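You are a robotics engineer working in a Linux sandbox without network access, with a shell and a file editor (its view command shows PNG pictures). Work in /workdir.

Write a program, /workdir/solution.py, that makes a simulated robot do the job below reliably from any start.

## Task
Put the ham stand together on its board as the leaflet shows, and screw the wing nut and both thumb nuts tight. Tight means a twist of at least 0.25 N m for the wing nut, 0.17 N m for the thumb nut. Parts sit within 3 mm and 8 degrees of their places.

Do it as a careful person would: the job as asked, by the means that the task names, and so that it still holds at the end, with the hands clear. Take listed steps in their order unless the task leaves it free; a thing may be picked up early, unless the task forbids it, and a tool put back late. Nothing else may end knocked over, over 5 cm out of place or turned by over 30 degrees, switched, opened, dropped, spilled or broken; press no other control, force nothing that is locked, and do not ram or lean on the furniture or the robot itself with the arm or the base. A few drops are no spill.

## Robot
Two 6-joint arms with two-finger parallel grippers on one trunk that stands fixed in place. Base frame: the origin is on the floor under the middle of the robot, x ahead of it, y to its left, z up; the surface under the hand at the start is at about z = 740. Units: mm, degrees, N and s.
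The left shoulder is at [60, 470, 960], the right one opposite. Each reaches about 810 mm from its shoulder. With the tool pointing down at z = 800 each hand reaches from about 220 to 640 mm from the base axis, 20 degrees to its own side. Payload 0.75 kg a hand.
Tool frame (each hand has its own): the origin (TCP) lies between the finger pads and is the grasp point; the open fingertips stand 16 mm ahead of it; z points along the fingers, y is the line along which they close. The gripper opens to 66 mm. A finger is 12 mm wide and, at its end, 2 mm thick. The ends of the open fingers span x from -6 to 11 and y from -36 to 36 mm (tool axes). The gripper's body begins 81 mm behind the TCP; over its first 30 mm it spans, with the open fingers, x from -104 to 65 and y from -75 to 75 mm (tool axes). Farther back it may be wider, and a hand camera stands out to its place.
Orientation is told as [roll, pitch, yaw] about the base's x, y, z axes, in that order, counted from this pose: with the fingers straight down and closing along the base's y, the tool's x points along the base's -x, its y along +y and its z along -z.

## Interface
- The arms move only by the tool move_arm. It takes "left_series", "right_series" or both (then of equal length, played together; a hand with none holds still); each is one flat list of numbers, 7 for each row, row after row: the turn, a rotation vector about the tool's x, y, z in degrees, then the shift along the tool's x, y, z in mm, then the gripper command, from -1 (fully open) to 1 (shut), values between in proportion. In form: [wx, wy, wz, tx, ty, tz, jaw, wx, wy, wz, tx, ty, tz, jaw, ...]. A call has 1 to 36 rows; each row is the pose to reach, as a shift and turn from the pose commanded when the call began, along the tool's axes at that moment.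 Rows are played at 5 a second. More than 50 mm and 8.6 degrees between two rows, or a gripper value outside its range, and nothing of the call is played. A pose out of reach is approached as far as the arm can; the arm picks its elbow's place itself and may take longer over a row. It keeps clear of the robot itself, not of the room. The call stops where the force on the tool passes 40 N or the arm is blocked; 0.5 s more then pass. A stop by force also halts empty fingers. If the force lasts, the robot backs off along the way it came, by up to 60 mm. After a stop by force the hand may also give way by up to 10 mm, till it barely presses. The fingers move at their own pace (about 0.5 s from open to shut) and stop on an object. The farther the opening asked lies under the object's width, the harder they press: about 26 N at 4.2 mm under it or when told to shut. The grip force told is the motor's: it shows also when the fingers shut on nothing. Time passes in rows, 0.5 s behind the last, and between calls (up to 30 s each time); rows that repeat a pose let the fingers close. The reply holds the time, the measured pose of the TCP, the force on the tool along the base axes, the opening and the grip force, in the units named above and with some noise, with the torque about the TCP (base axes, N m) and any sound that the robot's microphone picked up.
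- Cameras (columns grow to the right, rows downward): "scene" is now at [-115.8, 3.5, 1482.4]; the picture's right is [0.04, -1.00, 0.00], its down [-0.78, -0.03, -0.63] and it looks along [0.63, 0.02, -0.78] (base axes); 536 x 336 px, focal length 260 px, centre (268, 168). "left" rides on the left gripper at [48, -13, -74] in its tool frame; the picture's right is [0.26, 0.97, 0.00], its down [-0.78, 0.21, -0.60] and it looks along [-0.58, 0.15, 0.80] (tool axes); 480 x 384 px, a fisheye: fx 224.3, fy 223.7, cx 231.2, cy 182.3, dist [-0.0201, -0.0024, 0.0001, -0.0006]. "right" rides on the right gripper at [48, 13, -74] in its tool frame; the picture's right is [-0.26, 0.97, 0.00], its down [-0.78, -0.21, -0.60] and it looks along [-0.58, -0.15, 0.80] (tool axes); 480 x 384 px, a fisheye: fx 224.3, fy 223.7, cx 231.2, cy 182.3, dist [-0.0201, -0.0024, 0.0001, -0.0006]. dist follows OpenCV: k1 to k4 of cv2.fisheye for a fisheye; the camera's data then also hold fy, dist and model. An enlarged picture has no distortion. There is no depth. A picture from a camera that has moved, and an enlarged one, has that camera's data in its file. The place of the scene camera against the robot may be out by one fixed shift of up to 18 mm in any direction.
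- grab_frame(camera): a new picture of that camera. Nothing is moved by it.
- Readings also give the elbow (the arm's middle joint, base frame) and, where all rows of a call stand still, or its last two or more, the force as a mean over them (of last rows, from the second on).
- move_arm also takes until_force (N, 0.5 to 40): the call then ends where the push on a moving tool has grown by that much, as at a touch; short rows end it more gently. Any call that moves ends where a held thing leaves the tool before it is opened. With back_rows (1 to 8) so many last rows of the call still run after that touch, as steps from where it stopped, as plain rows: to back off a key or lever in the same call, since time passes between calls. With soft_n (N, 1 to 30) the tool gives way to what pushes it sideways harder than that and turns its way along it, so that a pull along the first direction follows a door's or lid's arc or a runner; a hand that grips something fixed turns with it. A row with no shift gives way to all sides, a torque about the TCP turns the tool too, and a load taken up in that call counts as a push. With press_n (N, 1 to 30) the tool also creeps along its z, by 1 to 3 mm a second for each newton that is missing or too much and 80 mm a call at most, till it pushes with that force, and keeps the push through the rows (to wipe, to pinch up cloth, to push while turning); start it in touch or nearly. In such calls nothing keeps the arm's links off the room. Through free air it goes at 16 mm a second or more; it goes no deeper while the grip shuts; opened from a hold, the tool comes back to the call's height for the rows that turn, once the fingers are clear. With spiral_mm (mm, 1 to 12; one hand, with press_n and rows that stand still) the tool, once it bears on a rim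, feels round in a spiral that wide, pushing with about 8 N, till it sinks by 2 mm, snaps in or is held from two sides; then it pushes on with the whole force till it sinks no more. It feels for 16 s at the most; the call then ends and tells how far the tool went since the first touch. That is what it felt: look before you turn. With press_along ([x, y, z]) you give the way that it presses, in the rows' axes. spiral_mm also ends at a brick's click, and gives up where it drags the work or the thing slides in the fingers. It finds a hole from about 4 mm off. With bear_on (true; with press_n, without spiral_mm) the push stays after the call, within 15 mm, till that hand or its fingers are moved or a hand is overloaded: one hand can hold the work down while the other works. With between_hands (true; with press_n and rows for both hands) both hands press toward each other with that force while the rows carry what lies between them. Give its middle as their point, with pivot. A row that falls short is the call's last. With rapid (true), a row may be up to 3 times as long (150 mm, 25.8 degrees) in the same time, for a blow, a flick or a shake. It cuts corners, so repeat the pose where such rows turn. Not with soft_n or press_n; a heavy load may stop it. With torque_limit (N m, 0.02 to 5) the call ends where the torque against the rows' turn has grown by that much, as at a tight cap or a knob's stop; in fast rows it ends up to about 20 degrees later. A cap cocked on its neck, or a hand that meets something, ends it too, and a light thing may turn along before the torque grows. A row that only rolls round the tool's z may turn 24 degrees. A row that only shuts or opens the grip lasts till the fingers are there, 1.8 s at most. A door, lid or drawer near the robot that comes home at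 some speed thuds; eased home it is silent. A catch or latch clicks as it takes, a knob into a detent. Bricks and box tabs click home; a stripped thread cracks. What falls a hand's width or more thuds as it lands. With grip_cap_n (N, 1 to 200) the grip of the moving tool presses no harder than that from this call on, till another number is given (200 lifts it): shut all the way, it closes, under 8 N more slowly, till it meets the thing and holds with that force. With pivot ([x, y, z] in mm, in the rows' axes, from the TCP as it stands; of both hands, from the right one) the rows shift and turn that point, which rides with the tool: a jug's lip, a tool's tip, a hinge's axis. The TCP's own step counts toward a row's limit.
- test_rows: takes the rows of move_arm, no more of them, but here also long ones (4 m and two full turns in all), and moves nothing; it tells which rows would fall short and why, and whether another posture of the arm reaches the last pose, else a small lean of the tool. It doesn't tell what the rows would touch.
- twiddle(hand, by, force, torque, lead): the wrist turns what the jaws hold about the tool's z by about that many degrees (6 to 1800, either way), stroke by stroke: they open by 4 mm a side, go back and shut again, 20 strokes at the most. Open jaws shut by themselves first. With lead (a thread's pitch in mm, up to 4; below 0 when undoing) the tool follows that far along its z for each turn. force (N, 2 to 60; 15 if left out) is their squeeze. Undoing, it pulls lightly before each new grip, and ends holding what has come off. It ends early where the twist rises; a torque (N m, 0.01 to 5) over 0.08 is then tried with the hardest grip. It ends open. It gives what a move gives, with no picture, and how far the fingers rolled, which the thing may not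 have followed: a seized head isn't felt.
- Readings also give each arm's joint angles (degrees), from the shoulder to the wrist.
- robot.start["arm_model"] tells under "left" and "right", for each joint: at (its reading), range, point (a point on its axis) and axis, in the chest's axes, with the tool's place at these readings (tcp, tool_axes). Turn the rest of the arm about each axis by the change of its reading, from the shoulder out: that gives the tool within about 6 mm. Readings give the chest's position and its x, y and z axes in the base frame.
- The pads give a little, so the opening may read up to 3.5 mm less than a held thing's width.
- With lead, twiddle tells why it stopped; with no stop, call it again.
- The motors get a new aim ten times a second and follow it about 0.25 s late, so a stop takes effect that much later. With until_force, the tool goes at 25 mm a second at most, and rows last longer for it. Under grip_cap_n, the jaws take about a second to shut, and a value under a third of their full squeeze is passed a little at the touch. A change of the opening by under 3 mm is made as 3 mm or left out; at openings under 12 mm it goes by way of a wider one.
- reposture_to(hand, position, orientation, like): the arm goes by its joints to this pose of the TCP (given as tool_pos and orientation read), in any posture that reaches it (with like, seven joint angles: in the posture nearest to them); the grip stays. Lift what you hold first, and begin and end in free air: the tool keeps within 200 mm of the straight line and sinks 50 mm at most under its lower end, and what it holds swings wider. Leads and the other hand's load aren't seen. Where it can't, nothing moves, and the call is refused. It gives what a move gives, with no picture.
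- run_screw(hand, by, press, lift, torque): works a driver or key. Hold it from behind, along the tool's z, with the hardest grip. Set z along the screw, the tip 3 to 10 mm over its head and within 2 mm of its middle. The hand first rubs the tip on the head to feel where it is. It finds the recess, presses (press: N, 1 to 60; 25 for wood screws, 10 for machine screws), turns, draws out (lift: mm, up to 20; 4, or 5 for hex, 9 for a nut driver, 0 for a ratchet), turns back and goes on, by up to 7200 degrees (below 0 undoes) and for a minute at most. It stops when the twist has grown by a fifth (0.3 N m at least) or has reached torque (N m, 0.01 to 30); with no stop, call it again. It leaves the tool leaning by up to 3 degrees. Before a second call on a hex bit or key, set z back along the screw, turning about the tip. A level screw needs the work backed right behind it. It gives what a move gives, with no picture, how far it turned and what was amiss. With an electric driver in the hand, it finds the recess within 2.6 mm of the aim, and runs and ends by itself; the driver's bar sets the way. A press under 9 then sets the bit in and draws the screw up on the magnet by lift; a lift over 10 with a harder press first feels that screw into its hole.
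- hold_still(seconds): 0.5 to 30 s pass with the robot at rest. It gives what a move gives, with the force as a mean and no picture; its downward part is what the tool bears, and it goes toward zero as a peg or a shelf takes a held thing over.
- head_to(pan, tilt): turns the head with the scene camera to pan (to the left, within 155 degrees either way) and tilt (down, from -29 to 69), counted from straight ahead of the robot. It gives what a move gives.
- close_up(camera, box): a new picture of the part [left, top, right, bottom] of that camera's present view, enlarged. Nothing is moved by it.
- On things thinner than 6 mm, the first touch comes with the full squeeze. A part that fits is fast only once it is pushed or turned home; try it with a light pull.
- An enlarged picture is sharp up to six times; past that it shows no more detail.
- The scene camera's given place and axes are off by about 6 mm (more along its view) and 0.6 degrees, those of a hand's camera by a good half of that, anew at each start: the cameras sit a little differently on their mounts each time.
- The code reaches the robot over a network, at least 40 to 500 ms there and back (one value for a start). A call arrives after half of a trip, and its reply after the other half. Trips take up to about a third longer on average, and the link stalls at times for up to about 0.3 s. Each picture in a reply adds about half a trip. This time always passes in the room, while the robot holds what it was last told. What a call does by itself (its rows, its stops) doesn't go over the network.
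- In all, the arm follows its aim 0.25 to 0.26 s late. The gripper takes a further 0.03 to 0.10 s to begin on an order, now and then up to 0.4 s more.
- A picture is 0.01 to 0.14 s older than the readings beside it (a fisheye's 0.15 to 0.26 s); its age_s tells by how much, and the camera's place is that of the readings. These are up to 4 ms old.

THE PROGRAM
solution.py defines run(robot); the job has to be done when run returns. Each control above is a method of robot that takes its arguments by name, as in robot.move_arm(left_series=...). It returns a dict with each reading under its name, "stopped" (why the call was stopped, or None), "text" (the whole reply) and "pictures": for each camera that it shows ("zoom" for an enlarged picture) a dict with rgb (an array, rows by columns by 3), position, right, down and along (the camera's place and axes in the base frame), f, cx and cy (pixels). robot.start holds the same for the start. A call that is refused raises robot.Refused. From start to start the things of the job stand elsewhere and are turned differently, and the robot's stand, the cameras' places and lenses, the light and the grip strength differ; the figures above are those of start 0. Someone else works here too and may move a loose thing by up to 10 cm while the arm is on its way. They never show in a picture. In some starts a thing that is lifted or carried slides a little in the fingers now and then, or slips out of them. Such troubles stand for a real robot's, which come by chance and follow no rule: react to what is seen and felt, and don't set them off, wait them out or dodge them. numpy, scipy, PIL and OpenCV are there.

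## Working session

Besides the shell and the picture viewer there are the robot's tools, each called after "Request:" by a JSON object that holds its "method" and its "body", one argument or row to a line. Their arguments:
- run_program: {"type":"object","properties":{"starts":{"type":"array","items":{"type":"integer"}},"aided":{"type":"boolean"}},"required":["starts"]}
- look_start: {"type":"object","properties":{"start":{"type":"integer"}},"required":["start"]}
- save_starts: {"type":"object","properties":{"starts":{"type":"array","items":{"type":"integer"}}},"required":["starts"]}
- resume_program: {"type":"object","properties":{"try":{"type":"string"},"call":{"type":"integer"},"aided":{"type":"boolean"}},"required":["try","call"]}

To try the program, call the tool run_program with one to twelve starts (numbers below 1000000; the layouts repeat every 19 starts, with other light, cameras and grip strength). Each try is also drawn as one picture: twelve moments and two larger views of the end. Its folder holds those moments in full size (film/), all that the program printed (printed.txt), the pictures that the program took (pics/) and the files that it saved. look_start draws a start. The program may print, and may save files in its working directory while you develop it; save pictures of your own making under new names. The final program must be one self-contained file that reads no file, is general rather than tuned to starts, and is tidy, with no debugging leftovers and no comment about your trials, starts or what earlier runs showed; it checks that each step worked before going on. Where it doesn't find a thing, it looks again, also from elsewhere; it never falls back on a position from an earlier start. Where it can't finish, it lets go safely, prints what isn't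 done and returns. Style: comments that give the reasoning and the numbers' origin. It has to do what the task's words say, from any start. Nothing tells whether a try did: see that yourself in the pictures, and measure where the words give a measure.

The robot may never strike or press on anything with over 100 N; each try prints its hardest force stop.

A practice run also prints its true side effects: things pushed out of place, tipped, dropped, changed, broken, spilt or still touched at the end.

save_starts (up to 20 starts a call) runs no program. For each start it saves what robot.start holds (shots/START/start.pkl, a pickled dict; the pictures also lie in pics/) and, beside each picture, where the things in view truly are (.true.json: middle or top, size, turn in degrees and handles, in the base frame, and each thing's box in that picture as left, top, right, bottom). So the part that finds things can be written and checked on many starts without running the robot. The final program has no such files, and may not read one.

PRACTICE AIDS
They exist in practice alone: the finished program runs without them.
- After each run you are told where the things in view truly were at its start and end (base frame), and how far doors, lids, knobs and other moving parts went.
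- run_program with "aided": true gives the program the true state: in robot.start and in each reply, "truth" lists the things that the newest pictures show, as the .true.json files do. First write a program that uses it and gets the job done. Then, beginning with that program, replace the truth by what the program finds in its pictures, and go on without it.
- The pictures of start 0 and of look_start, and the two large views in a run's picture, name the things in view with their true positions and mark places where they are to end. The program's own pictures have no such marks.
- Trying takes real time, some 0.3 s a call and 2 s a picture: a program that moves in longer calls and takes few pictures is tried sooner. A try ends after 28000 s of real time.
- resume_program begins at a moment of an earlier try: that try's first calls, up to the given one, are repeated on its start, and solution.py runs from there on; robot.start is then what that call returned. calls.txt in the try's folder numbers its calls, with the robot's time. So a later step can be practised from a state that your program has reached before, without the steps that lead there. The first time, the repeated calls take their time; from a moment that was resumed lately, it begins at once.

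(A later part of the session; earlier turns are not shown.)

```bash
cd /workdir; wc -l dev/*.py
```

```text
   167 dev/a_geom.py
   145 dev/b_shapes.py
    20 dev/build.py
   285 dev/c_vision.py
   216 dev/d_table.py
    24 dev/dims.py
   324 dev/e_hand.py
     4 dev/ed.py
   265 dev/f_plan.py
    51 dev/fitd.py
   190 dev/g_layout.py
   100 dev/h_eyes.py
   587 dev/i_job.py
    15 dev/kin.py
     7 dev/mv.py
     9 dev/off.py
    14 dev/s_drag.py
    25 dev/s_fric.py
     4 dev/script.py
    69 dev/shapes_d.py
    12 dev/surv.py
    32 dev/t1.py
    35 dev/t10.py
    60 dev/t11.py
    10 dev/t12.py
    56 dev/t13.py
    18 dev/t14.py
    14 dev/t15.py
    17 dev/t16.py
     9 dev/t17.py
    16 dev/t18.py
    10 dev/t19.py
    21 dev/t2.py
    10 dev/t20.py
     7 dev/t3.py
    15 dev/t4.py
    20 dev/t5.py
    25 dev/t6.py
    44 dev/t7.py
    20 dev/t8.py
    13 dev/t9.py
     5 dev/vs.py
    29 dev/x0.py
     7 dev/x1.py
    18 dev/x2.py
    24 dev/x3.py
   143 dev/z_dev.py
  3211 total
```

```bash
cd /workdir/dev; cat a_geom.py b_shapes.py
```

```text
import collections
import contextlib
import copy
import functools
import itertools

import cv2
import numpy as np
from scipy.sparse.csgraph import dijkstra
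from scipy.spatial import ConvexHull
from scipy.spatial.transform import Rotation

DEG = np.pi / 180
UP = np.array([0.0, 0.0, 1.0])
TABLE_Z = 740.0


# ---------------------------------------------------------------------------
# Poses: 4 x 4 matrices, mm and radians
# ---------------------------------------------------------------------------
def pose(p=(0, 0, 0), R=None):
    T = np.eye(4)
    T[:3, 3] = p
    if R is not None:
        T[:3, :3] = R
    return T


def rot(vector):
    return cv2.Rodrigues(np.asarray(vector, float))[0]


def rotvec(R):
    return Rotation.from_matrix(R[:3, :3]).as_rotvec()


def flat(x=0.0, y=0.0, z=0.0, yaw=0.0):
    """The pose of something that stands upright."""
    return pose((x, y, z), rot(UP * yaw))


def inv(T):
    return pose(-T[:3, :3].T @ T[:3, 3], T[:3, :3].T)


def carry(T, points):
    return np.asarray(points, float) @ T[:3, :3].T + T[:3, 3]


def shifted(T, by):
    return pose(by) @ T


def yaw_of(T):
    return np.arctan2(T[1, 0], T[0, 0])


def tilt_of(T):
    return np.arccos(np.clip(T[2, 2], -1, 1))


def wrap(angle, period=2 * np.pi):
    return (angle + period / 2) % period - period / 2


def norm(v):
    return np.linalg.norm(v, axis=-1)


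def adjoint(T):
    """Takes a small motion (shift, turn) in the axes of T to the base frame."""
    A = np.zeros((6, 6))
    A[:3, :3] = A[3:, 3:] = T[:3, :3]
    A[:3, 3:] = np.cross(T[:3, 3], T[:3, :3].T).T
    return A


def spread(xy, z, tilt, yaw):
    """Six standard deviations of a pose, given in mm and degrees."""
    return np.array([xy, xy, z, tilt * DEG, tilt * DEG, yaw * DEG])


# ---------------------------------------------------------------------------
# Shapes: convex solids (they hide and they collide) and the edges a camera sees
# ---------------------------------------------------------------------------
class Shape:
    """Each edge carries a slack: how far, in mm, it may show off its drawn place."""

    def __init__(self):
        self.solids, self.corners = [], []
        self.lines, self.circles, self.mantles = [], [], []

    def solid(self, points, slack=None):
        """The hull of these points; with a slack, its creases are edges too."""
        points = np.array(points, float)
        hull = ConvexHull(points)
        self.solids.append(np.unique(hull.equations.round(4), axis=0))
        self.corners.append(points[hull.vertices])
        if slack:
            for i, near in enumerate(hull.neighbors):
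                for k, j in enumerate(near):
                    if i < j and hull.equations[i, :3] @ hull.equations[j, :3] < 0.98:
                        self.line(*points[np.delete(hull.simplices[i], k)], slack)

    def box(self, xs, ys, zs, slack=None):
        self.solid(list(itertools.product(xs, ys, zs)), slack)

    def line(self, a, b, slack=0.1):
        self.lines.append([*a, *b, slack])

    def rectangle(self, xs, ys, z, slack=0.1):
        for x in xs:
            self.line((x, ys[0], z), (x, ys[1], z), slack)
        for y in ys:
            self.line((xs[0], y, z), (xs[1], y, z), slack)

    def circle(self, x, y, z, r, slack=0.1):
        self.circles.append((x, y, z, r, slack))

    def post(self, x, y, zs, rs, slack=0.15):
        """An upright cylinder or cone; its outline depends on the viewpoint."""
        rs = np.broadcast_to(rs, 2)
        self.solid([(x + r * np.cos(a), y + r * np.sin(a), z)
                    for z, r in zip(zs, rs) for a in np.arange(12) * np.pi / 6])
        if slack:
            self.mantles.append((x, y, *zs, *rs, slack))

    def edges(self, eye, step):
        """Points on the edges as seen from eye: place, direction, slack."""
        lines = list(self.lines)
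        for x, y, z0, z1, r0, r1, slack in self.mantles:
            d = eye - (x, y, z0)
            lean = (r0 + (r1 - r0) * d[2] / (z1 - z0)) / np.hypot(d[0], d[1])
            for side in (-1, 1) if abs(lean) < 0.9 else ():
                a = np.arctan2(d[1], d[0]) + side * np.arccos(lean)
                c, s = np.cos(a), np.sin(a)
                lines.append([x + r0 * c, y + r0 * s, z0, x + r1 * c, y + r1 * s, z1, slack])
        rows = [np.zeros((0, 7))]
        for line in np.array(lines):
            a, d = line[:3], line[3:6] - line[:3]
            n = int(round(norm(d) / (step * max(1.0, 2 * line[6]))))
            if n:
                t = (np.arange(n)[:, None] + 0.5) / n
                rows.append(np.c_[a + t * d, np.tile([*d / norm(d), line[6]], (n, 1))])
        for x, y, z, r, slack in self.circles:
            n = max(8, int(9 * r / step))
            a = np.arange(n) * 2 * np.pi / n
            c, s, one = np.cos(a), np.sin(a), np.ones(n)
            rows.append(np.c_[x + r * c, y + r * s, z * one, -s, c, 0 * one, slack * one])
        rows = np.vstack(rows)
        return rows[:, :3], rows[:, 3:6], rows[:, 6]

    def hides(self, eye, points, grown):
        """Which lines of sight pass through the solids, each grown by so many mm."""
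        hidden = np.zeros(len(points), bool)
        for planes in self.solids:
            start = planes[:, :3] @ eye + planes[:, 3] - grown
            rate = (points - eye) @ planes[:, :3].T
            t = -start / np.where(abs(rate) < 1e-9, 1e-9, rate)
            enter = np.where(rate <= -1e-9, t, 0).max(1)
            leave = np.where(rate > -1e-9, t, 1).min(1)
            hidden |= enter < np.minimum(leave, 1)
        return hidden

    def distance(self, points):
        """A lower bound of each point's distance from the solids."""
        return np.min([(points @ s[:, :3].T + s[:, 3]).max(1) for s in self.solids], axis=0)


# The parts, in mm, as measured in enlarged pictures. Each has its origin in the
# middle of its underside, z up. All holes are 1 to 1.3 mm wider in radius than
# their pins, except those of the nuts; the pins' tips are tapered by 1 to 1.5 mm.
BOARD_TOP, ROD_TOP = 30.0, 208.0
ROD_X, SOCKET_X, RING_X, GAP_X, PINS_X = -165.0, -80.0, -10.0, 62.0, 150.0
TRAY_FLOOR = 6.0


def board_shape():
    s = Shape()
    s.box((-219.5, 219.5), (-74.5, 74.5), (2, BOARD_TOP - 0.5), slack=1.0)
    for wall, slack in ((0, 0.1), (2.1, 0.3)):
        s.rectangle((ROD_X - 29.75 + wall, ROD_X + 29.75 - wall), (wall - 24.8, 24.8 - wall), BOARD_TOP + 11, slack)
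    for r in (26.1, 31):
        s.circle(RING_X, 0, BOARD_TOP + 6.5, r)
    for x in (PINS_X - 35, PINS_X + 35):
        s.post(x, 0, (BOARD_TOP, BOARD_TOP + 13.7), 3.9)
        s.circle(x, 0, BOARD_TOP + 15.7, 2.45)
    s.post(ROD_X, 0, (BOARD_TOP, ROD_TOP - 3), 3.9)
    s.circle(ROD_X, 0, ROD_TOP, 2.9)
    return s


def cradle_shape():
    s = Shape()
    s.box((-47, 47), (-12.1, 12.1), (0, 10), slack=0.1)
    for k in (-1, 1):
        s.circle(35 * k, 0, 10, 5)
        profile = ((12.1, 9.8), (45.1, 39.5), (47, 36.8), (14, 7.1))
        s.solid([(x, k * y, z) for x in (-22, 22) for y, z in profile], slack=0.15)
    return s


def dish_shape():
    s = Shape()
    s.post(0, 0, (0, 20), (24, 29))
    for z, r, slack in ((20, 29, 0.1), (20, 26.4, 0.1), (0, 24, 0.4)):
        s.circle(0, 0, z, r, slack)
    return s


def upright_shape():
    s = Shape()
    s.box((-25, 25), (-20, 20), (0, 140), slack=0.15)
    s.circle(0, 0, 140, 5.25)
    for x in (-16, 16):
        s.post(x, 0, (140, 150), 4)
        s.circle(x, 0, 152, 2.5)
    return s


def arm_shape():
    s = Shape()
    s.box((-90, 90), (-20, 20), (0, 20), slack=0.1)
    for x, r in ((-31, 4.6), (-15, 5.1), (1, 4.6)):
        s.circle(x, 0, 20, r)
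    s.rectangle((62, 78), (-8, 8), 20, slack=0.3)
    return s


def wing_nut_shape():
    s = Shape()
    s.post(0, 0, (0, 12), 8.5)
    for z, r, slack in ((12, 8.5, 0.1), (12, 4.3, 0.1), (0, 8.5, 0.4)):
        s.circle(0, 0, z, r, slack)
    profile = ((7, 12), (14, 20), (20.5, 16), (20.5, 9), (16, 5), (7, 3))
    for k in (-1, 1):
        s.solid([(k * x, y, z) for y in (-1.6, 1.6) for x, z in profile], slack=0.4)
    return s


def yoke_shape():
    s = Shape()
    s.box((-6, 6), (-6, 6), (0, 18))
    s.box((-7.6, 7.6), (-42, 42), (18, 26), slack=0.4)
    for y in (-36, 36):
        s.post(0, y, (26, 80), 5.5)
        s.circle(0, y, 80, 5.5)
        s.post(0, y, (80, 102), 3)
        s.circle(0, y, 104, 2.05)
    return s


def bar_shape():
    s = Shape()
    s.box((-48, 48), (-10, 10), (0, 12), slack=0.15)
    for x in (-36, 36):
        s.circle(x, 0, 12, 4.1)
    return s


def thumb_nut_shape():
    s = Shape()
    s.post(0, 0, (0, 12), 12, slack=0.3)
    for z, r, slack in ((12, 12, 0.2), (12, 3.2, 0.1), (0, 12, 0.4)):
        s.circle(0, 0, z, r, slack)
    return s


def tray_shape():
    s = Shape()
    s.box((-119, 119), (-99, 99), (0, TRAY_FLOOR))
    for k in (-1, 1):
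        s.box((114 * k, 120 * k), (-100, 100), (0, 12))
        s.box((-120, 120), (94 * k, 100 * k), (0, 12))
    s.rectangle((-118, 118), (-98, 98), 12, slack=1.5)
    return s


class Kind:
    """What a part looks like. period: the turn after which it looks the same.
    tint: its colour at the probes against the table's, see View.tints."""

    def __init__(self, name, shape, period, probes, tint, tint_spread=(0.35, 0.07, 0.09)):
        self.name, self.shape, self.period = name, shape, period * DEG
        self.probes, self.tint, self.tint_spread = np.array(probes, float), tint, tint_spread
        corners = np.vstack(shape.corners)
        self.radius, self.height = norm(corners[:, :2]).max(), corners[:, 2].max()

    def resting(self, tilt):
        """Its pose when tilted by this rotation vector, in degrees, with its lowest corner on the ground."""
        R = rot(np.radians(tilt))
        return pose(UP * -(np.vstack(self.shape.corners) @ R[2]).min(), R)


def ring_of(r, z):
    return [(r * np.cos(a), r * np.sin(a), z) for a in np.arange(6) * np.pi / 3]


METAL = (0.45, 0.09, 0.1)   # bare metal mirrors its surroundings, so its tint varies more
TRAY = Kind("tray", tray_shape(), 180, list(itertools.product((-105, 0, 105), (-85, 85), [6])), (0.1, -0.29, -0.2))
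BOARD = Kind("board", board_shape(), 360, list(itertools.product((-205, -80, 70, 205), (-60, 60), [BOARD_TOP])),
             (-0.22, 0.15, 0.16))
CRADLE = Kind("cradle", cradle_shape(), 180, [(-20, 0, 10), (0, 0, 10), (20, 0, 10), (0, 30, 26), (0, -30, 26)],
              (-0.5, -0.08, -0.24), METAL)
DISH = Kind("dish", dish_shape(), 0, ring_of(15, 20), (-0.66, 0.41, 0.08))
UPRIGHT = Kind("upright", upright_shape(), 180, [(0, 0, z) for z in (20, 50, 80, 110)], (-1.2, 0.14, 0.05))
ARM = Kind("arm", arm_shape(), 360, list(itertools.product((-75, -20, 45), (-12, 12), [20])), (-0.34, 0.16, 0.19))
WING_NUT = Kind("wing nut", wing_nut_shape(), 180, ring_of(6.4, 12), (-0.2, -0.18, -0.25), METAL)
YOKE = Kind("yoke", yoke_shape(), 180, list(itertools.product([0], (-36, 36), (40, 65))), (-0.19, -0.18, -0.14), METAL)
BAR = Kind("clamp bar", bar_shape(), 180, [(x, 0, 12) for x in (-24, -8, 8, 24)], (-0.85, -0.16, -0.32))
THUMB_NUT = Kind("thumb nut", thumb_nut_shape(), 0, ring_of(7.5, 12), (-0.88, 0.15, 0.92), (0.55, 0.12, 0.3))
HOLDER = flat(-75, 25, 8)   # where the yoke's foot stands on its tray
```

```bash
cd /workdir/dev; cat c_vision.py
```

```text
# ---------------------------------------------------------------------------
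# Belief: one Gaussian over small corrections to all poses (a Kalman filter).
# Cameras, arms and parts are all off by more than the holes allow; what counts
# is their relative pose, which the shared covariance keeps exact.
# ---------------------------------------------------------------------------
class Belief:
    def __init__(self):
        self.cov = np.zeros((0, 0))
        self.members = []

    def enrol(self, member, sigma):
        first = len(self.cov)
        self.cov = np.pad(self.cov, (0, len(sigma)))
        member.belief, member.at = self, np.arange(first, len(self.cov))
        self.cov[member.at, member.at] = np.square(sigma)
        self.members.append(member)

    def save(self):
        return [m.value for m in self.members], self.cov.copy()

    def restore(self, saved, change=None):
        self.cov = saved[1].copy()
        for member, value in zip(self.members, saved[0]):
            member.value = value
            if change is not None:
                member.nudge(change[member.at])

    def fade(self, at, keep, sigma):
        """These states keep only a share of what was known and gain fresh doubt."""
        scale = np.ones(len(self.cov))
        scale[at] = keep
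        self.cov *= np.outer(scale, scale)
        self.cov[at, at] += np.square(sigma)

    def measure(self, rows, misses, sigma):
        """A linear measurement: rows @ correction should equal misses."""
        gain = self.cov @ rows.T @ np.linalg.inv(rows @ self.cov @ rows.T + np.diag(np.square(sigma)))
        self.restore(self.save(), gain @ misses)
        self.cov = self.cov - gain @ rows @ self.cov


class Frame:
    """A pose in the belief, given in its parent's axes (no parent: the base)."""
    veil = -0.25    # if it has a shape, that hides just what it covers

    def __init__(self, belief, value, sigma, parent=None):
        self.value, self.parent = value, parent
        belief.enrol(self, sigma)

    def nudge(self, d):
        self.value = self.value @ pose(d[:3], rot(d[3:]))

    @property
    def T(self):
        return self.parent.T @ self.value if self.parent else self.value

    def jacobian(self):
        """The frame's small motion in the base frame for each state."""
        J = self.parent.jacobian() if self.parent else np.zeros((6, len(self.belief.cov)))
        J[:, self.at] += adjoint(self.T)
        return J

    def loosen(self, sigma, about=None):
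        """Add doubt along the frame's own axes, or those of a pose in its parent."""
        A = np.eye(6) if about is None else adjoint(inv(self.value) @ about)
        self.belief.cov[np.ix_(self.at, self.at)] += A * np.square(sigma) @ A.T

    def doubt(self, other, point):
        """The largest standard deviation of a point of this frame against another frame."""
        J = np.c_[np.eye(3), np.cross(point, np.eye(3))] @ (self.jacobian() - other.jacobian())
        return np.sqrt(max(0.0, np.linalg.eigvalsh(J @ self.belief.cov @ J.T)[-1]))

    def put(self, T, sigma, parent=None):
        """Forget the old pose: the frame is about at T in this parent."""
        self.value, self.parent = T, parent
        self.belief.fade(self.at, 0.0, sigma)

    def turn(self, yaw):
        """Turn the frame's own axes about z."""
        self.value = self.value @ flat(yaw=yaw)
        A = np.eye(len(self.belief.cov))
        A[np.ix_(self.at, self.at)] = adjoint(flat(yaw=-yaw))
        self.belief.cov = A @ self.belief.cov @ A.T

    def ride(self, parent):
        """Stay where it is, but go with another parent from now on."""
        T, J = self.T, self.jacobian()
        self.value, self.parent = (inv(parent.T) @ T if parent else T), parent
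        A = np.eye(len(self.belief.cov))
        A[self.at] = adjoint(inv(T)) @ (J - parent.jacobian() if parent else J)
        self.belief.cov = A @ self.belief.cov @ A.T


# ---------------------------------------------------------------------------
# Pictures, and fitting the shapes' edges to them
# ---------------------------------------------------------------------------
BINS = 8            # edge directions told apart in the coarse search
HALF_EDGE = 0.035   # brightness step per pixel, relative, that counts as half an edge


def camera_pose(picture):
    R = np.c_[picture["right"], picture["down"], picture["along"]]
    return pose(picture["position"], Rotation.from_matrix(R).as_matrix())


class View:
    """A picture with its lens and the Frame of the camera that took it."""

    def __init__(self, picture, camera):
        self.camera = camera
        self.f = np.array([picture["f"], picture.get("fy", picture["f"])])
        self.centre = np.array([picture["cx"], picture["cy"]]) - 0.5
        self.fisheye = picture["dist"] if picture.get("model") == "fisheye" else None
        self.rgb = cv2.GaussianBlur(picture["rgb"].astype(np.float32), (0, 0), 0.8)
        self.size = np.array(self.rgb.shape[1::-1])
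        self.responses = {}

    def pixels(self, points):
        """Points in the camera's axes to columns and rows."""
        xy, z = points[..., :2], points[..., 2:]
        if self.fisheye is None:
            return self.centre + self.f * xy / np.maximum(z, 1.0)
        r = norm(xy)[..., None] + 1e-9
        angle = np.minimum(np.arctan2(r, z), 1.5)
        bent = angle * (1 + sum(k * angle ** (2 * i + 2) for i, k in enumerate(self.fisheye)))
        return self.centre + self.f * bent * xy / r

    def project(self, points):
        return self.pixels(carry(inv(self.camera.T), points))

    def contains(self, uv, margin=4):
        inside = ((uv > margin) & (uv < self.size - 1 - margin)).all(-1)
        if self.fisheye is not None:    # the lens's circle ends at about one radian
            inside &= norm((uv - self.centre) / self.f) < 0.98
        return inside

    def colour(self, uv):
        grid = uv.reshape(len(uv), -1, 2).astype(np.float32)
        found = cv2.remap(self.rgb, grid, None, cv2.INTER_LINEAR, borderMode=cv2.BORDER_REPLICATE)
        return found.reshape(*uv.shape[:-1], 3)

    def response(self, reach):
        """For each direction, how well an edge shows within reach pixels, 0 to 1."""
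        if 0 not in self.responses:
            gx, gy = (cv2.Sobel(self.rgb, cv2.CV_32F, *d, scale=1 / 8) for d in ((1, 0), (0, 1)))
            xx, yy, xy = (cv2.blur((a * b).sum(2), (3, 3)) for a, b in ((gx, gx), (gy, gy), (gx, gy)))
            step = np.sqrt(np.hypot(xx - yy, 2 * xy)) / (self.rgb.mean(2) + 25)
            angle = 0.5 * np.arctan2(2 * xy, xx - yy)
            self.responses[0] = np.array([
                step ** 2 / (step ** 2 + (1.5 * HALF_EDGE) ** 2) * np.cos(angle - np.float32(b * np.pi / BINS)) ** 8
                for b in range(BINS)])
        if reach not in self.responses:
            disc = cv2.getStructuringElement(cv2.MORPH_ELLIPSE, (2 * reach + 1,) * 2)
            self.responses[reach] = np.array([
                cv2.blur(cv2.dilate(r, disc), (reach | 1,) * 2) for r in self.responses[0]])
        return self.responses[reach]

    def score(self, uv, normals, reach):
        """The edge response under points (..., n, 2), for each point."""
        bins = np.round(np.arctan2(normals[:, 1], normals[:, 0]) * BINS / np.pi).astype(int) % BINS
        u, v = np.moveaxis(np.clip(np.round(uv), 0, self.size - 1).astype(int), -1, 0)
        return self.response(reach)[bins, v, u]

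    def crossings(self, uv, normals, reach):
        """Edges met along each normal: their offsets and their strengths, 0 to 1."""
        t = np.arange(-reach - 2, reach + 3)
        along = normals[:, None, ::-1] * (1, -1)
        line = uv[:, None] + t[:, None] * normals[:, None]
        profile = sum(self.colour(line + s * along) for s in (-1.5, 0, 1.5)) / 3
        slope = norm(profile[:, 2:] - profile[:, :-2]) / 2
        a, b, c = slope[:, :-2], slope[:, 1:-1], slope[:, 2:]
        peak = (b > a) & (b >= c)
        offset = t[2:-2] + np.where(peak, 0.5 * (a - c) / np.minimum(a - 2 * b + c, -1e-6), 0)
        step = b / (profile[:, 2:-2].mean(2) + 25)
        return offset, peak * step ** 3 / (step ** 3 + HALF_EDGE ** 3)


class Sighting:
    """The edge points of one thing that one view should show."""

    def __init__(self, view, thing, blockers):
        self.view, self.thing = view, thing
        eye = view.camera.T[:3, 3]
        own_eye = carry(inv(thing.T), eye)
        per_mm = view.f[0] / norm(own_eye - np.vstack(thing.shape.corners).mean(0))
        points, tangents, slack = thing.shape.edges(own_eye, max(0.7, 6 / per_mm))
        shown = np.flatnonzero(view.contains(view.project(carry(thing.T, points))))
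        for other in blockers:
            to_other = inv(other.T)
            grown = -0.25 if other is thing else other.veil
            shown = shown[~other.shape.hides(carry(to_other, eye), carry(to_other @ thing.T, points[shown]), grown)]
        self.points, self.tangents = points[shown], tangents[shown]
        self.noise = np.hypot(0.4, slack[shown] * per_mm)
        self.support = 0.0

    def linearise(self):
        """Pixels, edge normals, and how the pixels go with the states."""
        T, camera = self.thing.T, self.view.camera.T
        world = carry(T, self.points)
        seen = carry(inv(camera), world)
        self.uv = self.view.pixels(seen)
        by_shift = np.stack([(self.view.pixels(seen + 0.01 * axis) - self.uv) / 0.01 for axis in camera[:3, :3]], 2)
        along = np.einsum("nij,nj->ni", by_shift, self.tangents @ T[:3, :3].T)
        self.normals = along[:, ::-1] * (1, -1) / (norm(along)[:, None] + 1e-9)
        self.by_twist = np.concatenate([by_shift, np.cross(world[:, None], by_shift)], 2)
        self.twist = self.thing.jacobian() - self.view.camera.jacobian()


def search_edges(belief, sightings, beam=12):
    """Coarse to fine, try corrections along the belief's most doubtful directions.

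    Returns the best correction and how many pixels it may still be off."""
    scale = np.sqrt(abs(np.diag(belief.cov))) + 1e-6
    values, vectors = np.linalg.eigh(belief.cov / np.outer(scale, scale))
    root = scale[:, None] * vectors * np.sqrt(np.maximum(values, 0))
    some = [slice(None, None, max(1, len(s.uv) // 120)) for s in sightings]
    flows = [s.by_twist[k] @ (s.twist @ root) for s, k in zip(sightings, some)]
    stack = np.concatenate(flows).reshape(-1, len(root))
    _, size, modes = np.linalg.svd(stack, full_matrices=False)
    size = size[:5] / np.sqrt(len(stack) / 2)       # pixels per standard deviation
    count = max(1, int((size > 1.0).sum()))
    size, modes = size[:count], modes[:count]
    flows = [(f @ modes.T).astype(np.float32) for f in flows]

    def axes(reach, limit):
        steps = [np.arange(-n, n + 1) for n in np.minimum(np.round(3.3 * size / (1.5 * reach)), limit)]
        return [s * 1.5 * reach / px for s, px in zip(steps, size)]

    reach = 2
    while np.prod([len(a) for a in axes(reach, 99)]) > 8000:
        reach *= 2
    tried = np.array(list(itertools.product(*axes(reach, 99))), np.float32)
    while True:
        total = sum(s.view.score(s.uv[k] + np.tensordot(tried, f, (1, 2)), s.normals[k], reach).sum(1)
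                    for s, k, f in zip(sightings, some, flows))
        merit = total / (len(stack) / 2) - 0.003 * (tried ** 2).sum(1)
        tried = tried[np.argsort(-merit)[:beam]]
        if reach == 1:
            return root @ modes.T @ tried[0]
        reach //= 2
        around = np.array(list(itertools.product(*axes(reach, 1))), np.float32)
        tried = np.unique((tried[:, None] + around).reshape(-1, count).round(4), axis=0)


def fit_edges(belief, views, things, blockers):
    """Update the belief from the views. Returns the sightings, each with its
    support: the share of its edge points at which the picture shows an edge."""
    def sight():
        found = [Sighting(v, t, blockers) for v in views for t in things]
        found = [s for s in found if len(s.points) >= 8]
        for s in found:
            s.linearise()
        return found

    prior, sightings = belief.save(), sight()
    if not sightings:
        return []
    change = search_edges(belief, sightings)
    eye, posterior = np.eye(len(change)), prior[1]
    for k, blur in enumerate((4, 3, 2.2, 1.6, 1.2, 0.9, 0.6, 0.5, 0.5)):
        belief.restore(prior, change)
        if k in (0, 4):
            sightings = sight()
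        information, pull = 0 * eye, 0 * change
        for s in sightings:
            s.linearise()
            width = np.hypot(s.noise, blur)[:, None]
            offset, strength = s.view.crossings(s.uv, s.normals, int(min(14, 3 * width.max())))
            match = strength * np.exp(-0.5 * (offset / width) ** 2)
            total = match.sum(1) + 1e-9
            miss = (match * offset).sum(1) / total
            # Neighbouring points share their errors, so many count no more than 40.
            weight = total / (total + 0.3) / width[:, 0] ** 2 * min(1.0, 40 / len(miss))
            rows = np.einsum("ni,nij->nj", s.normals, s.by_twist)
            information += s.twist.T @ (rows.T * weight) @ rows @ s.twist
            pull += s.twist.T @ (rows.T @ (weight * miss))
            s.matched = np.minimum(1.0, 1.5 * match.max(1))
            s.support = s.matched.mean()
        posterior = np.linalg.solve(eye + prior[1] @ information, prior[1])
        change = posterior @ (pull + information @ change)
    belief.restore(prior, change)
    belief.cov = (posterior + posterior.T) / 2
    return sightings
```

```bash
cd /workdir/dev; cat d_table.py
```

```text
# ---------------------------------------------------------------------------
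# The things on the table, and finding them
# ---------------------------------------------------------------------------
TABLE_AREA = (190, 700), (-660, 700)    # x and y: what the two hands can reach of it


class Thing(Frame):
    def __init__(self, belief, kind):
        super().__init__(belief, flat(), np.zeros(6))
        self.kind, self.shape, self.name = kind, kind.shape, kind.name
        self.found = False

    @property
    def middle(self):
        return carry(self.T, UP * min(self.kind.height, 60) / 2)


class Body:
    """Something that only hides or is in the way."""

    def __init__(self, T, shape, veil=0.0):
        self.T, self.shape, self.veil = T, shape, veil


def stitch(whole, tiles):
    """One large picture from enlarged ones, each brought to the exposure of the whole view."""
    def mapping(p, f, cx, cy):
        k = f / p["f"]
        return np.array([[k, 0, cx - 0.5 - k * (p["cx"] - 0.5)], [0, k, cy - 0.5 - k * (p["cy"] - 0.5)]])

    f = min(p["f"] for p in tiles)
    first = np.min([-np.array([p["cx"], p["cy"]]) * f / p["f"] for p in tiles], axis=0)
    last = np.max([(p["rgb"].shape[1::-1] - np.array([p["cx"], p["cy"]])) * f / p["f"] for p in tiles], axis=0)
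    size = (last - first).astype(int)
    rgb = np.zeros((size[1], size[0], 3), np.float32)
    for p in tiles:
        same = cv2.warpAffine(whole["rgb"], mapping(whole, p["f"], p["cx"], p["cy"]), p["rgb"].shape[1::-1],
                              borderMode=cv2.BORDER_REPLICATE)
        matched = (p["rgb"] * same.mean((0, 1)) / p["rgb"].mean((0, 1))).astype(np.float32)
        cv2.warpAffine(matched, mapping(p, f, *-first), tuple(size), rgb, cv2.INTER_LINEAR, cv2.BORDER_TRANSPARENT)
    return dict(tiles[0], rgb=rgb, f=f, cx=-first[0], cy=-first[1])


def table_grid(step):
    (x0, x1), (y0, y1) = TABLE_AREA
    x, y = np.mgrid[x0:x1:step, y0:y1:step]
    return np.dstack([x, y, np.full(x.shape, TABLE_Z)])


class Table:
    def __init__(self, belief):
        self.belief = belief
        self.board, *self.trays = (Thing(belief, kind) for kind in (BOARD, TRAY, TRAY))
        self.upright, self.arm, self.dish, self.cradle, self.yoke, self.bar, self.wing_nut, *self.nuts = (
            Thing(belief, kind)
            for kind in (UPRIGHT, ARM, DISH, CRADLE, YOKE, BAR, WING_NUT, THUMB_NUT, THUMB_NUT))
        # Large things first: what they cover and hide is then known for the small ones.
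        self.bare, self.clutter, self.edge = None, [], TABLE_AREA[0][0]
        self.things = [m for m in belief.members if isinstance(m, Thing)]

    @property
    def known(self):
        return [t for t in self.things if t.found]

    def ground(self, points):
        """The height of what there is to stand on at these places."""
        z = np.full(len(points), TABLE_Z)
        for thing, half, top in [(t, (116, 96), TRAY_FLOOR) for t in self.trays] + [(self.board, (220, 75), BOARD_TOP)]:
            if thing.found:
                z[(abs(carry(inv(thing.T), points)[:, :2]) < half).all(1)] = TABLE_Z + top
        return z

    def tints(self, view):
        """Brightness, redness and yellowness of each pixel against the table's, as
        logarithms. Light and colour cast cancel out of them."""
        points = table_grid(12).reshape(-1, 3)
        uv = view.project(points[self.ground(points) == TABLE_Z])
        samples = view.colour(uv[view.contains(uv)]) + 5
        wood = samples[samples[:, 0] / samples[:, 2] > 1.4]     # the trays and the floor are greyer
        wood = wood if len(wood) > 20 else samples
        ratio = np.log((view.rgb + 5) / np.median(wood[wood[:, 0] >= np.median(wood[:, 0]) * 0.7], axis=0))
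        return np.dstack([ratio.mean(2), ratio[..., 0] - ratio[..., 1], ratio[..., 1] - ratio[..., 2]])

    @staticmethod
    def covered(view, things):
        """The pixels that these things cover."""
        mask = np.zeros(view.size[::-1], np.uint8)
        for thing in things:
            for corners in thing.shape.corners:
                uv = view.project(carry(thing.T, corners))
                cv2.fillConvexPoly(mask, cv2.convexHull(np.clip(uv, -2000, 4000).round().astype(np.int32)), 1)
        return mask > 0

    def beside_rim(self, points, within):
        near = np.zeros(len(points), bool)
        for tray in self.trays:
            if tray.found:
                near |= abs((abs(carry(inv(tray.T), points)[:, :2]) - (117, 97)).max(1)) < within
        return near

    def candidates(self, view, thing, likeness, step, count=40):
        """Poses at which both the colour and the outline of the thing show."""
        kind, eye = thing.kind, view.camera.T[:3, 3]
        places = table_grid(step).reshape(-1, 3)
        places[:, 2] = self.ground(places) + (HOLDER[2, 3] - TRAY_FLOOR) * (kind is YOKE)
        uv = view.project(places + UP * kind.probes[:, 2].mean())
        keep = view.contains(uv)
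        if kind in (TRAY, BOARD):
            keep &= places[:, 2] == TABLE_Z
        if kind.radius < 25:    # a small thing is all edges: plain places can be left out
            keep &= sample(cv2.blur(view.response(0).max(0), (15, 15)), uv) > 0.12
        for other in self.known:
            keep &= other.shape.distance(carry(inv(other.T), places + 7 * UP)) > 0
        places = places[keep]
        stances = [(flat(yaw=yaw), places) for yaw in np.arange(0, kind.period + 1e-6, step / kind.radius)]
        if kind.radius < 25:    # and it may lean on a tray's rim
            leaning = places[self.beside_rim(places, kind.radius + 3)]
            stances += [(flat(yaw=yaw) @ kind.resting((0, 25, 0)), leaning) for yaw in np.arange(24) * 15 * DEG]
        results = []
        for turn, places in stances:
            colour = sample(likeness, view.project(places[:, None] + carry(turn, kind.probes))).mean(1)
            likely = np.flatnonzero(colour > 0.25)
            bands = places[likely, 1] // 250    # within a band the same edges face the camera
            for band in np.unique(bands):
                some = likely[bands == band]
                own_eye = carry(inv(turn), eye - places[some].mean(0))
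                points, tangents, _ = kind.shape.edges(own_eye, kind.radius / 8)
                shown = ~kind.shape.hides(own_eye, points, -0.25)
                points, tangents = carry(turn, points[shown]), tangents[shown] @ turn[:3, :3].T
                typical = places[some].mean(0) + points
                along = view.project(typical + tangents) - view.project(typical)
                reach = int(np.clip(0.6 * step * np.median(norm(along)), 1, 10))
                outline = view.score(view.project(places[some, None] + points), along[:, ::-1] * (1, -1), reach)
                merit = outline.mean(1) * (1 + colour[some])
                results += [(merit[k], shifted(turn, places[some[k]])) for k in np.argsort(-merit)[:12]]
        chosen, ends = [], kind.radius * np.array([(1, 0, 0), (0, 0, 1)])
        for _, T in sorted(results, key=lambda r: -r[0]):
            if len(chosen) < count and all(norm(carry(T, ends) - carry(U, ends)).max() > 2.5 * step for U in chosen):
                chosen.append(T)
        return chosen

    def suppose(self, view, thing, T, step):
        """Let the thing be where the view shows the pose T, give or take a step."""
        askew = thing.kind.radius < 50 and self.beside_rim(T[None, :3, 3], thing.kind.radius + 3)[0]
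        turn = step / thing.kind.radius / DEG * bool(thing.kind.period)
        thing.put(T, spread(40, 0.6, 4, turn) if askew else spread(40, 0.4, 0.2, turn))
        across = np.linalg.svd([T[:3, 3] - view.camera.T[:3, 3]])[2][1:]
        twist = thing.jacobian() - view.camera.jacobian()
        self.belief.measure(np.c_[across, np.cross(T[:3, 3], across)] @ twist, np.zeros(2), [0.7 * step] * 2)

    def find(self, view, thing, tints, blockers=()):
        """Search the whole view for a thing; True if it shows there."""
        thing.found, kind = False, thing.kind
        others = self.known + list(blockers)
        likeness = np.exp(-0.5 * (((tints - kind.tint) / kind.tint_spread) ** 2).sum(2)).astype(np.float32)
        standing = [t for t in others if t not in self.trays and t is not self.board]
        likeness[self.covered(view, standing)] = 0.25
        step = np.clip(kind.radius / 10, 2.5, 12.0)
        before, best = self.belief.save(), (0.0, None)
        for k, T in enumerate(self.candidates(view, thing, likeness, step)):
            if k >= 6 and best[0] > 0.65:   # a faint thing may rank behind many strong edges
                break
            self.suppose(view, thing, T, step)
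            for seen in fit_edges(self.belief, [view], [thing], others + [thing]):
                colour = sample(likeness, view.project(carry(thing.T, kind.probes))).mean()
                shown = len(seen.points) / len(Sighting(view, thing, [thing]).points)
                quality = seen.support * min(1.0, 0.6 + 0.8 * colour) * min(1.0, 0.6 + 0.6 * shown)
                best = max(best, (quality, self.belief.save()), key=lambda b: b[0])
            self.belief.restore(before)
        note("find", thing.name, round(best[0], 2), level=2)  # DEV
        if best[0] > 0.55:
            self.belief.restore(best[1])
            thing.found = True
        return thing.found

    def map_ground(self, view, tints):
        """Where the table is bare, where its near edge is, and what else stands on it."""
        grid = table_grid(5)
        uv = view.project(grid)
        light, red, yellow = np.moveaxis(sample(cv2.blur(tints, (3, 3)), uv), -1, 0)
        wood = (light > -0.55) & (abs(red) < 0.08) & (abs(yellow) < 0.12) & view.contains(uv)
        self.bare = cv2.distanceTransform(np.pad(wood, 1).astype(np.uint8), cv2.DIST_L2, 5)[1:-1, 1:-1] * 5
        middle = abs(grid[0, :, 1]) < 150
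        self.edge = grid[int(np.median((wood & (light > -0.3))[:, middle].argmax(0))), 0, 0] + 2
        # Pale things behind the work rise from where they meet the table: behind the board
        # the leaflet (265 high), beside it the wash basket (80 high).
        pale = (yellow < -0.13) & (light > -0.9) & ~sample(self.covered(view, self.known), uv)
        pale = cv2.morphologyEx(pale.astype(np.uint8), cv2.MORPH_OPEN, np.ones((5, 5), np.uint8)) > 0
        pale &= np.cumsum(wood, axis=0) > 8     # with table before it, unlike the floor beside
        wall = Shape()
        for first in range(0, grid.shape[1], 8):
            foot = grid[:, first:first + 8][pale[:, first:first + 8]]
            if len(foot):
                x, y = foot[:, 0].min(), foot[foot[:, 0] < foot[:, 0].min() + 150, 1]
                height = 270 if abs(y.mean() - self.board.T[1, 3]) < 290 else 82
                wall.box((x - 8, x + 150), (y.min() - 10, y.max() + 10), (TABLE_Z, TABLE_Z + height))
        self.clutter = [Body(np.eye(4), wall)] if wall.solids else []

    def free_places(self, room):
        """Places on the bare table or a tray's floor with so much level room about them."""
        places = table_grid(5)[::3, ::3].reshape(-1, 3)
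        places[:, 2] = self.ground(places)
        on_table = (places[:, 2] == TABLE_Z) & (self.bare[::3, ::3].ravel() > room)
        on_tray = (places[:, 2] == TABLE_Z + TRAY_FLOOR) & ~self.beside_rim(places, room + 3)
        return places[on_table | on_tray]

    def is_level(self, points):
        """Whether the ground under all these points is of one height, off the rims and the edge."""
        return np.ptp(self.ground(points)) == 0 and not self.beside_rim(points, 8).any() and points[:, 0].min() > self.edge + 10


def sample(image, uv):
    u, v = np.moveaxis(np.clip(np.round(uv), 0, np.array(image.shape[1::-1]) - 1).astype(int), -1, 0)
    return image[v, u]
```

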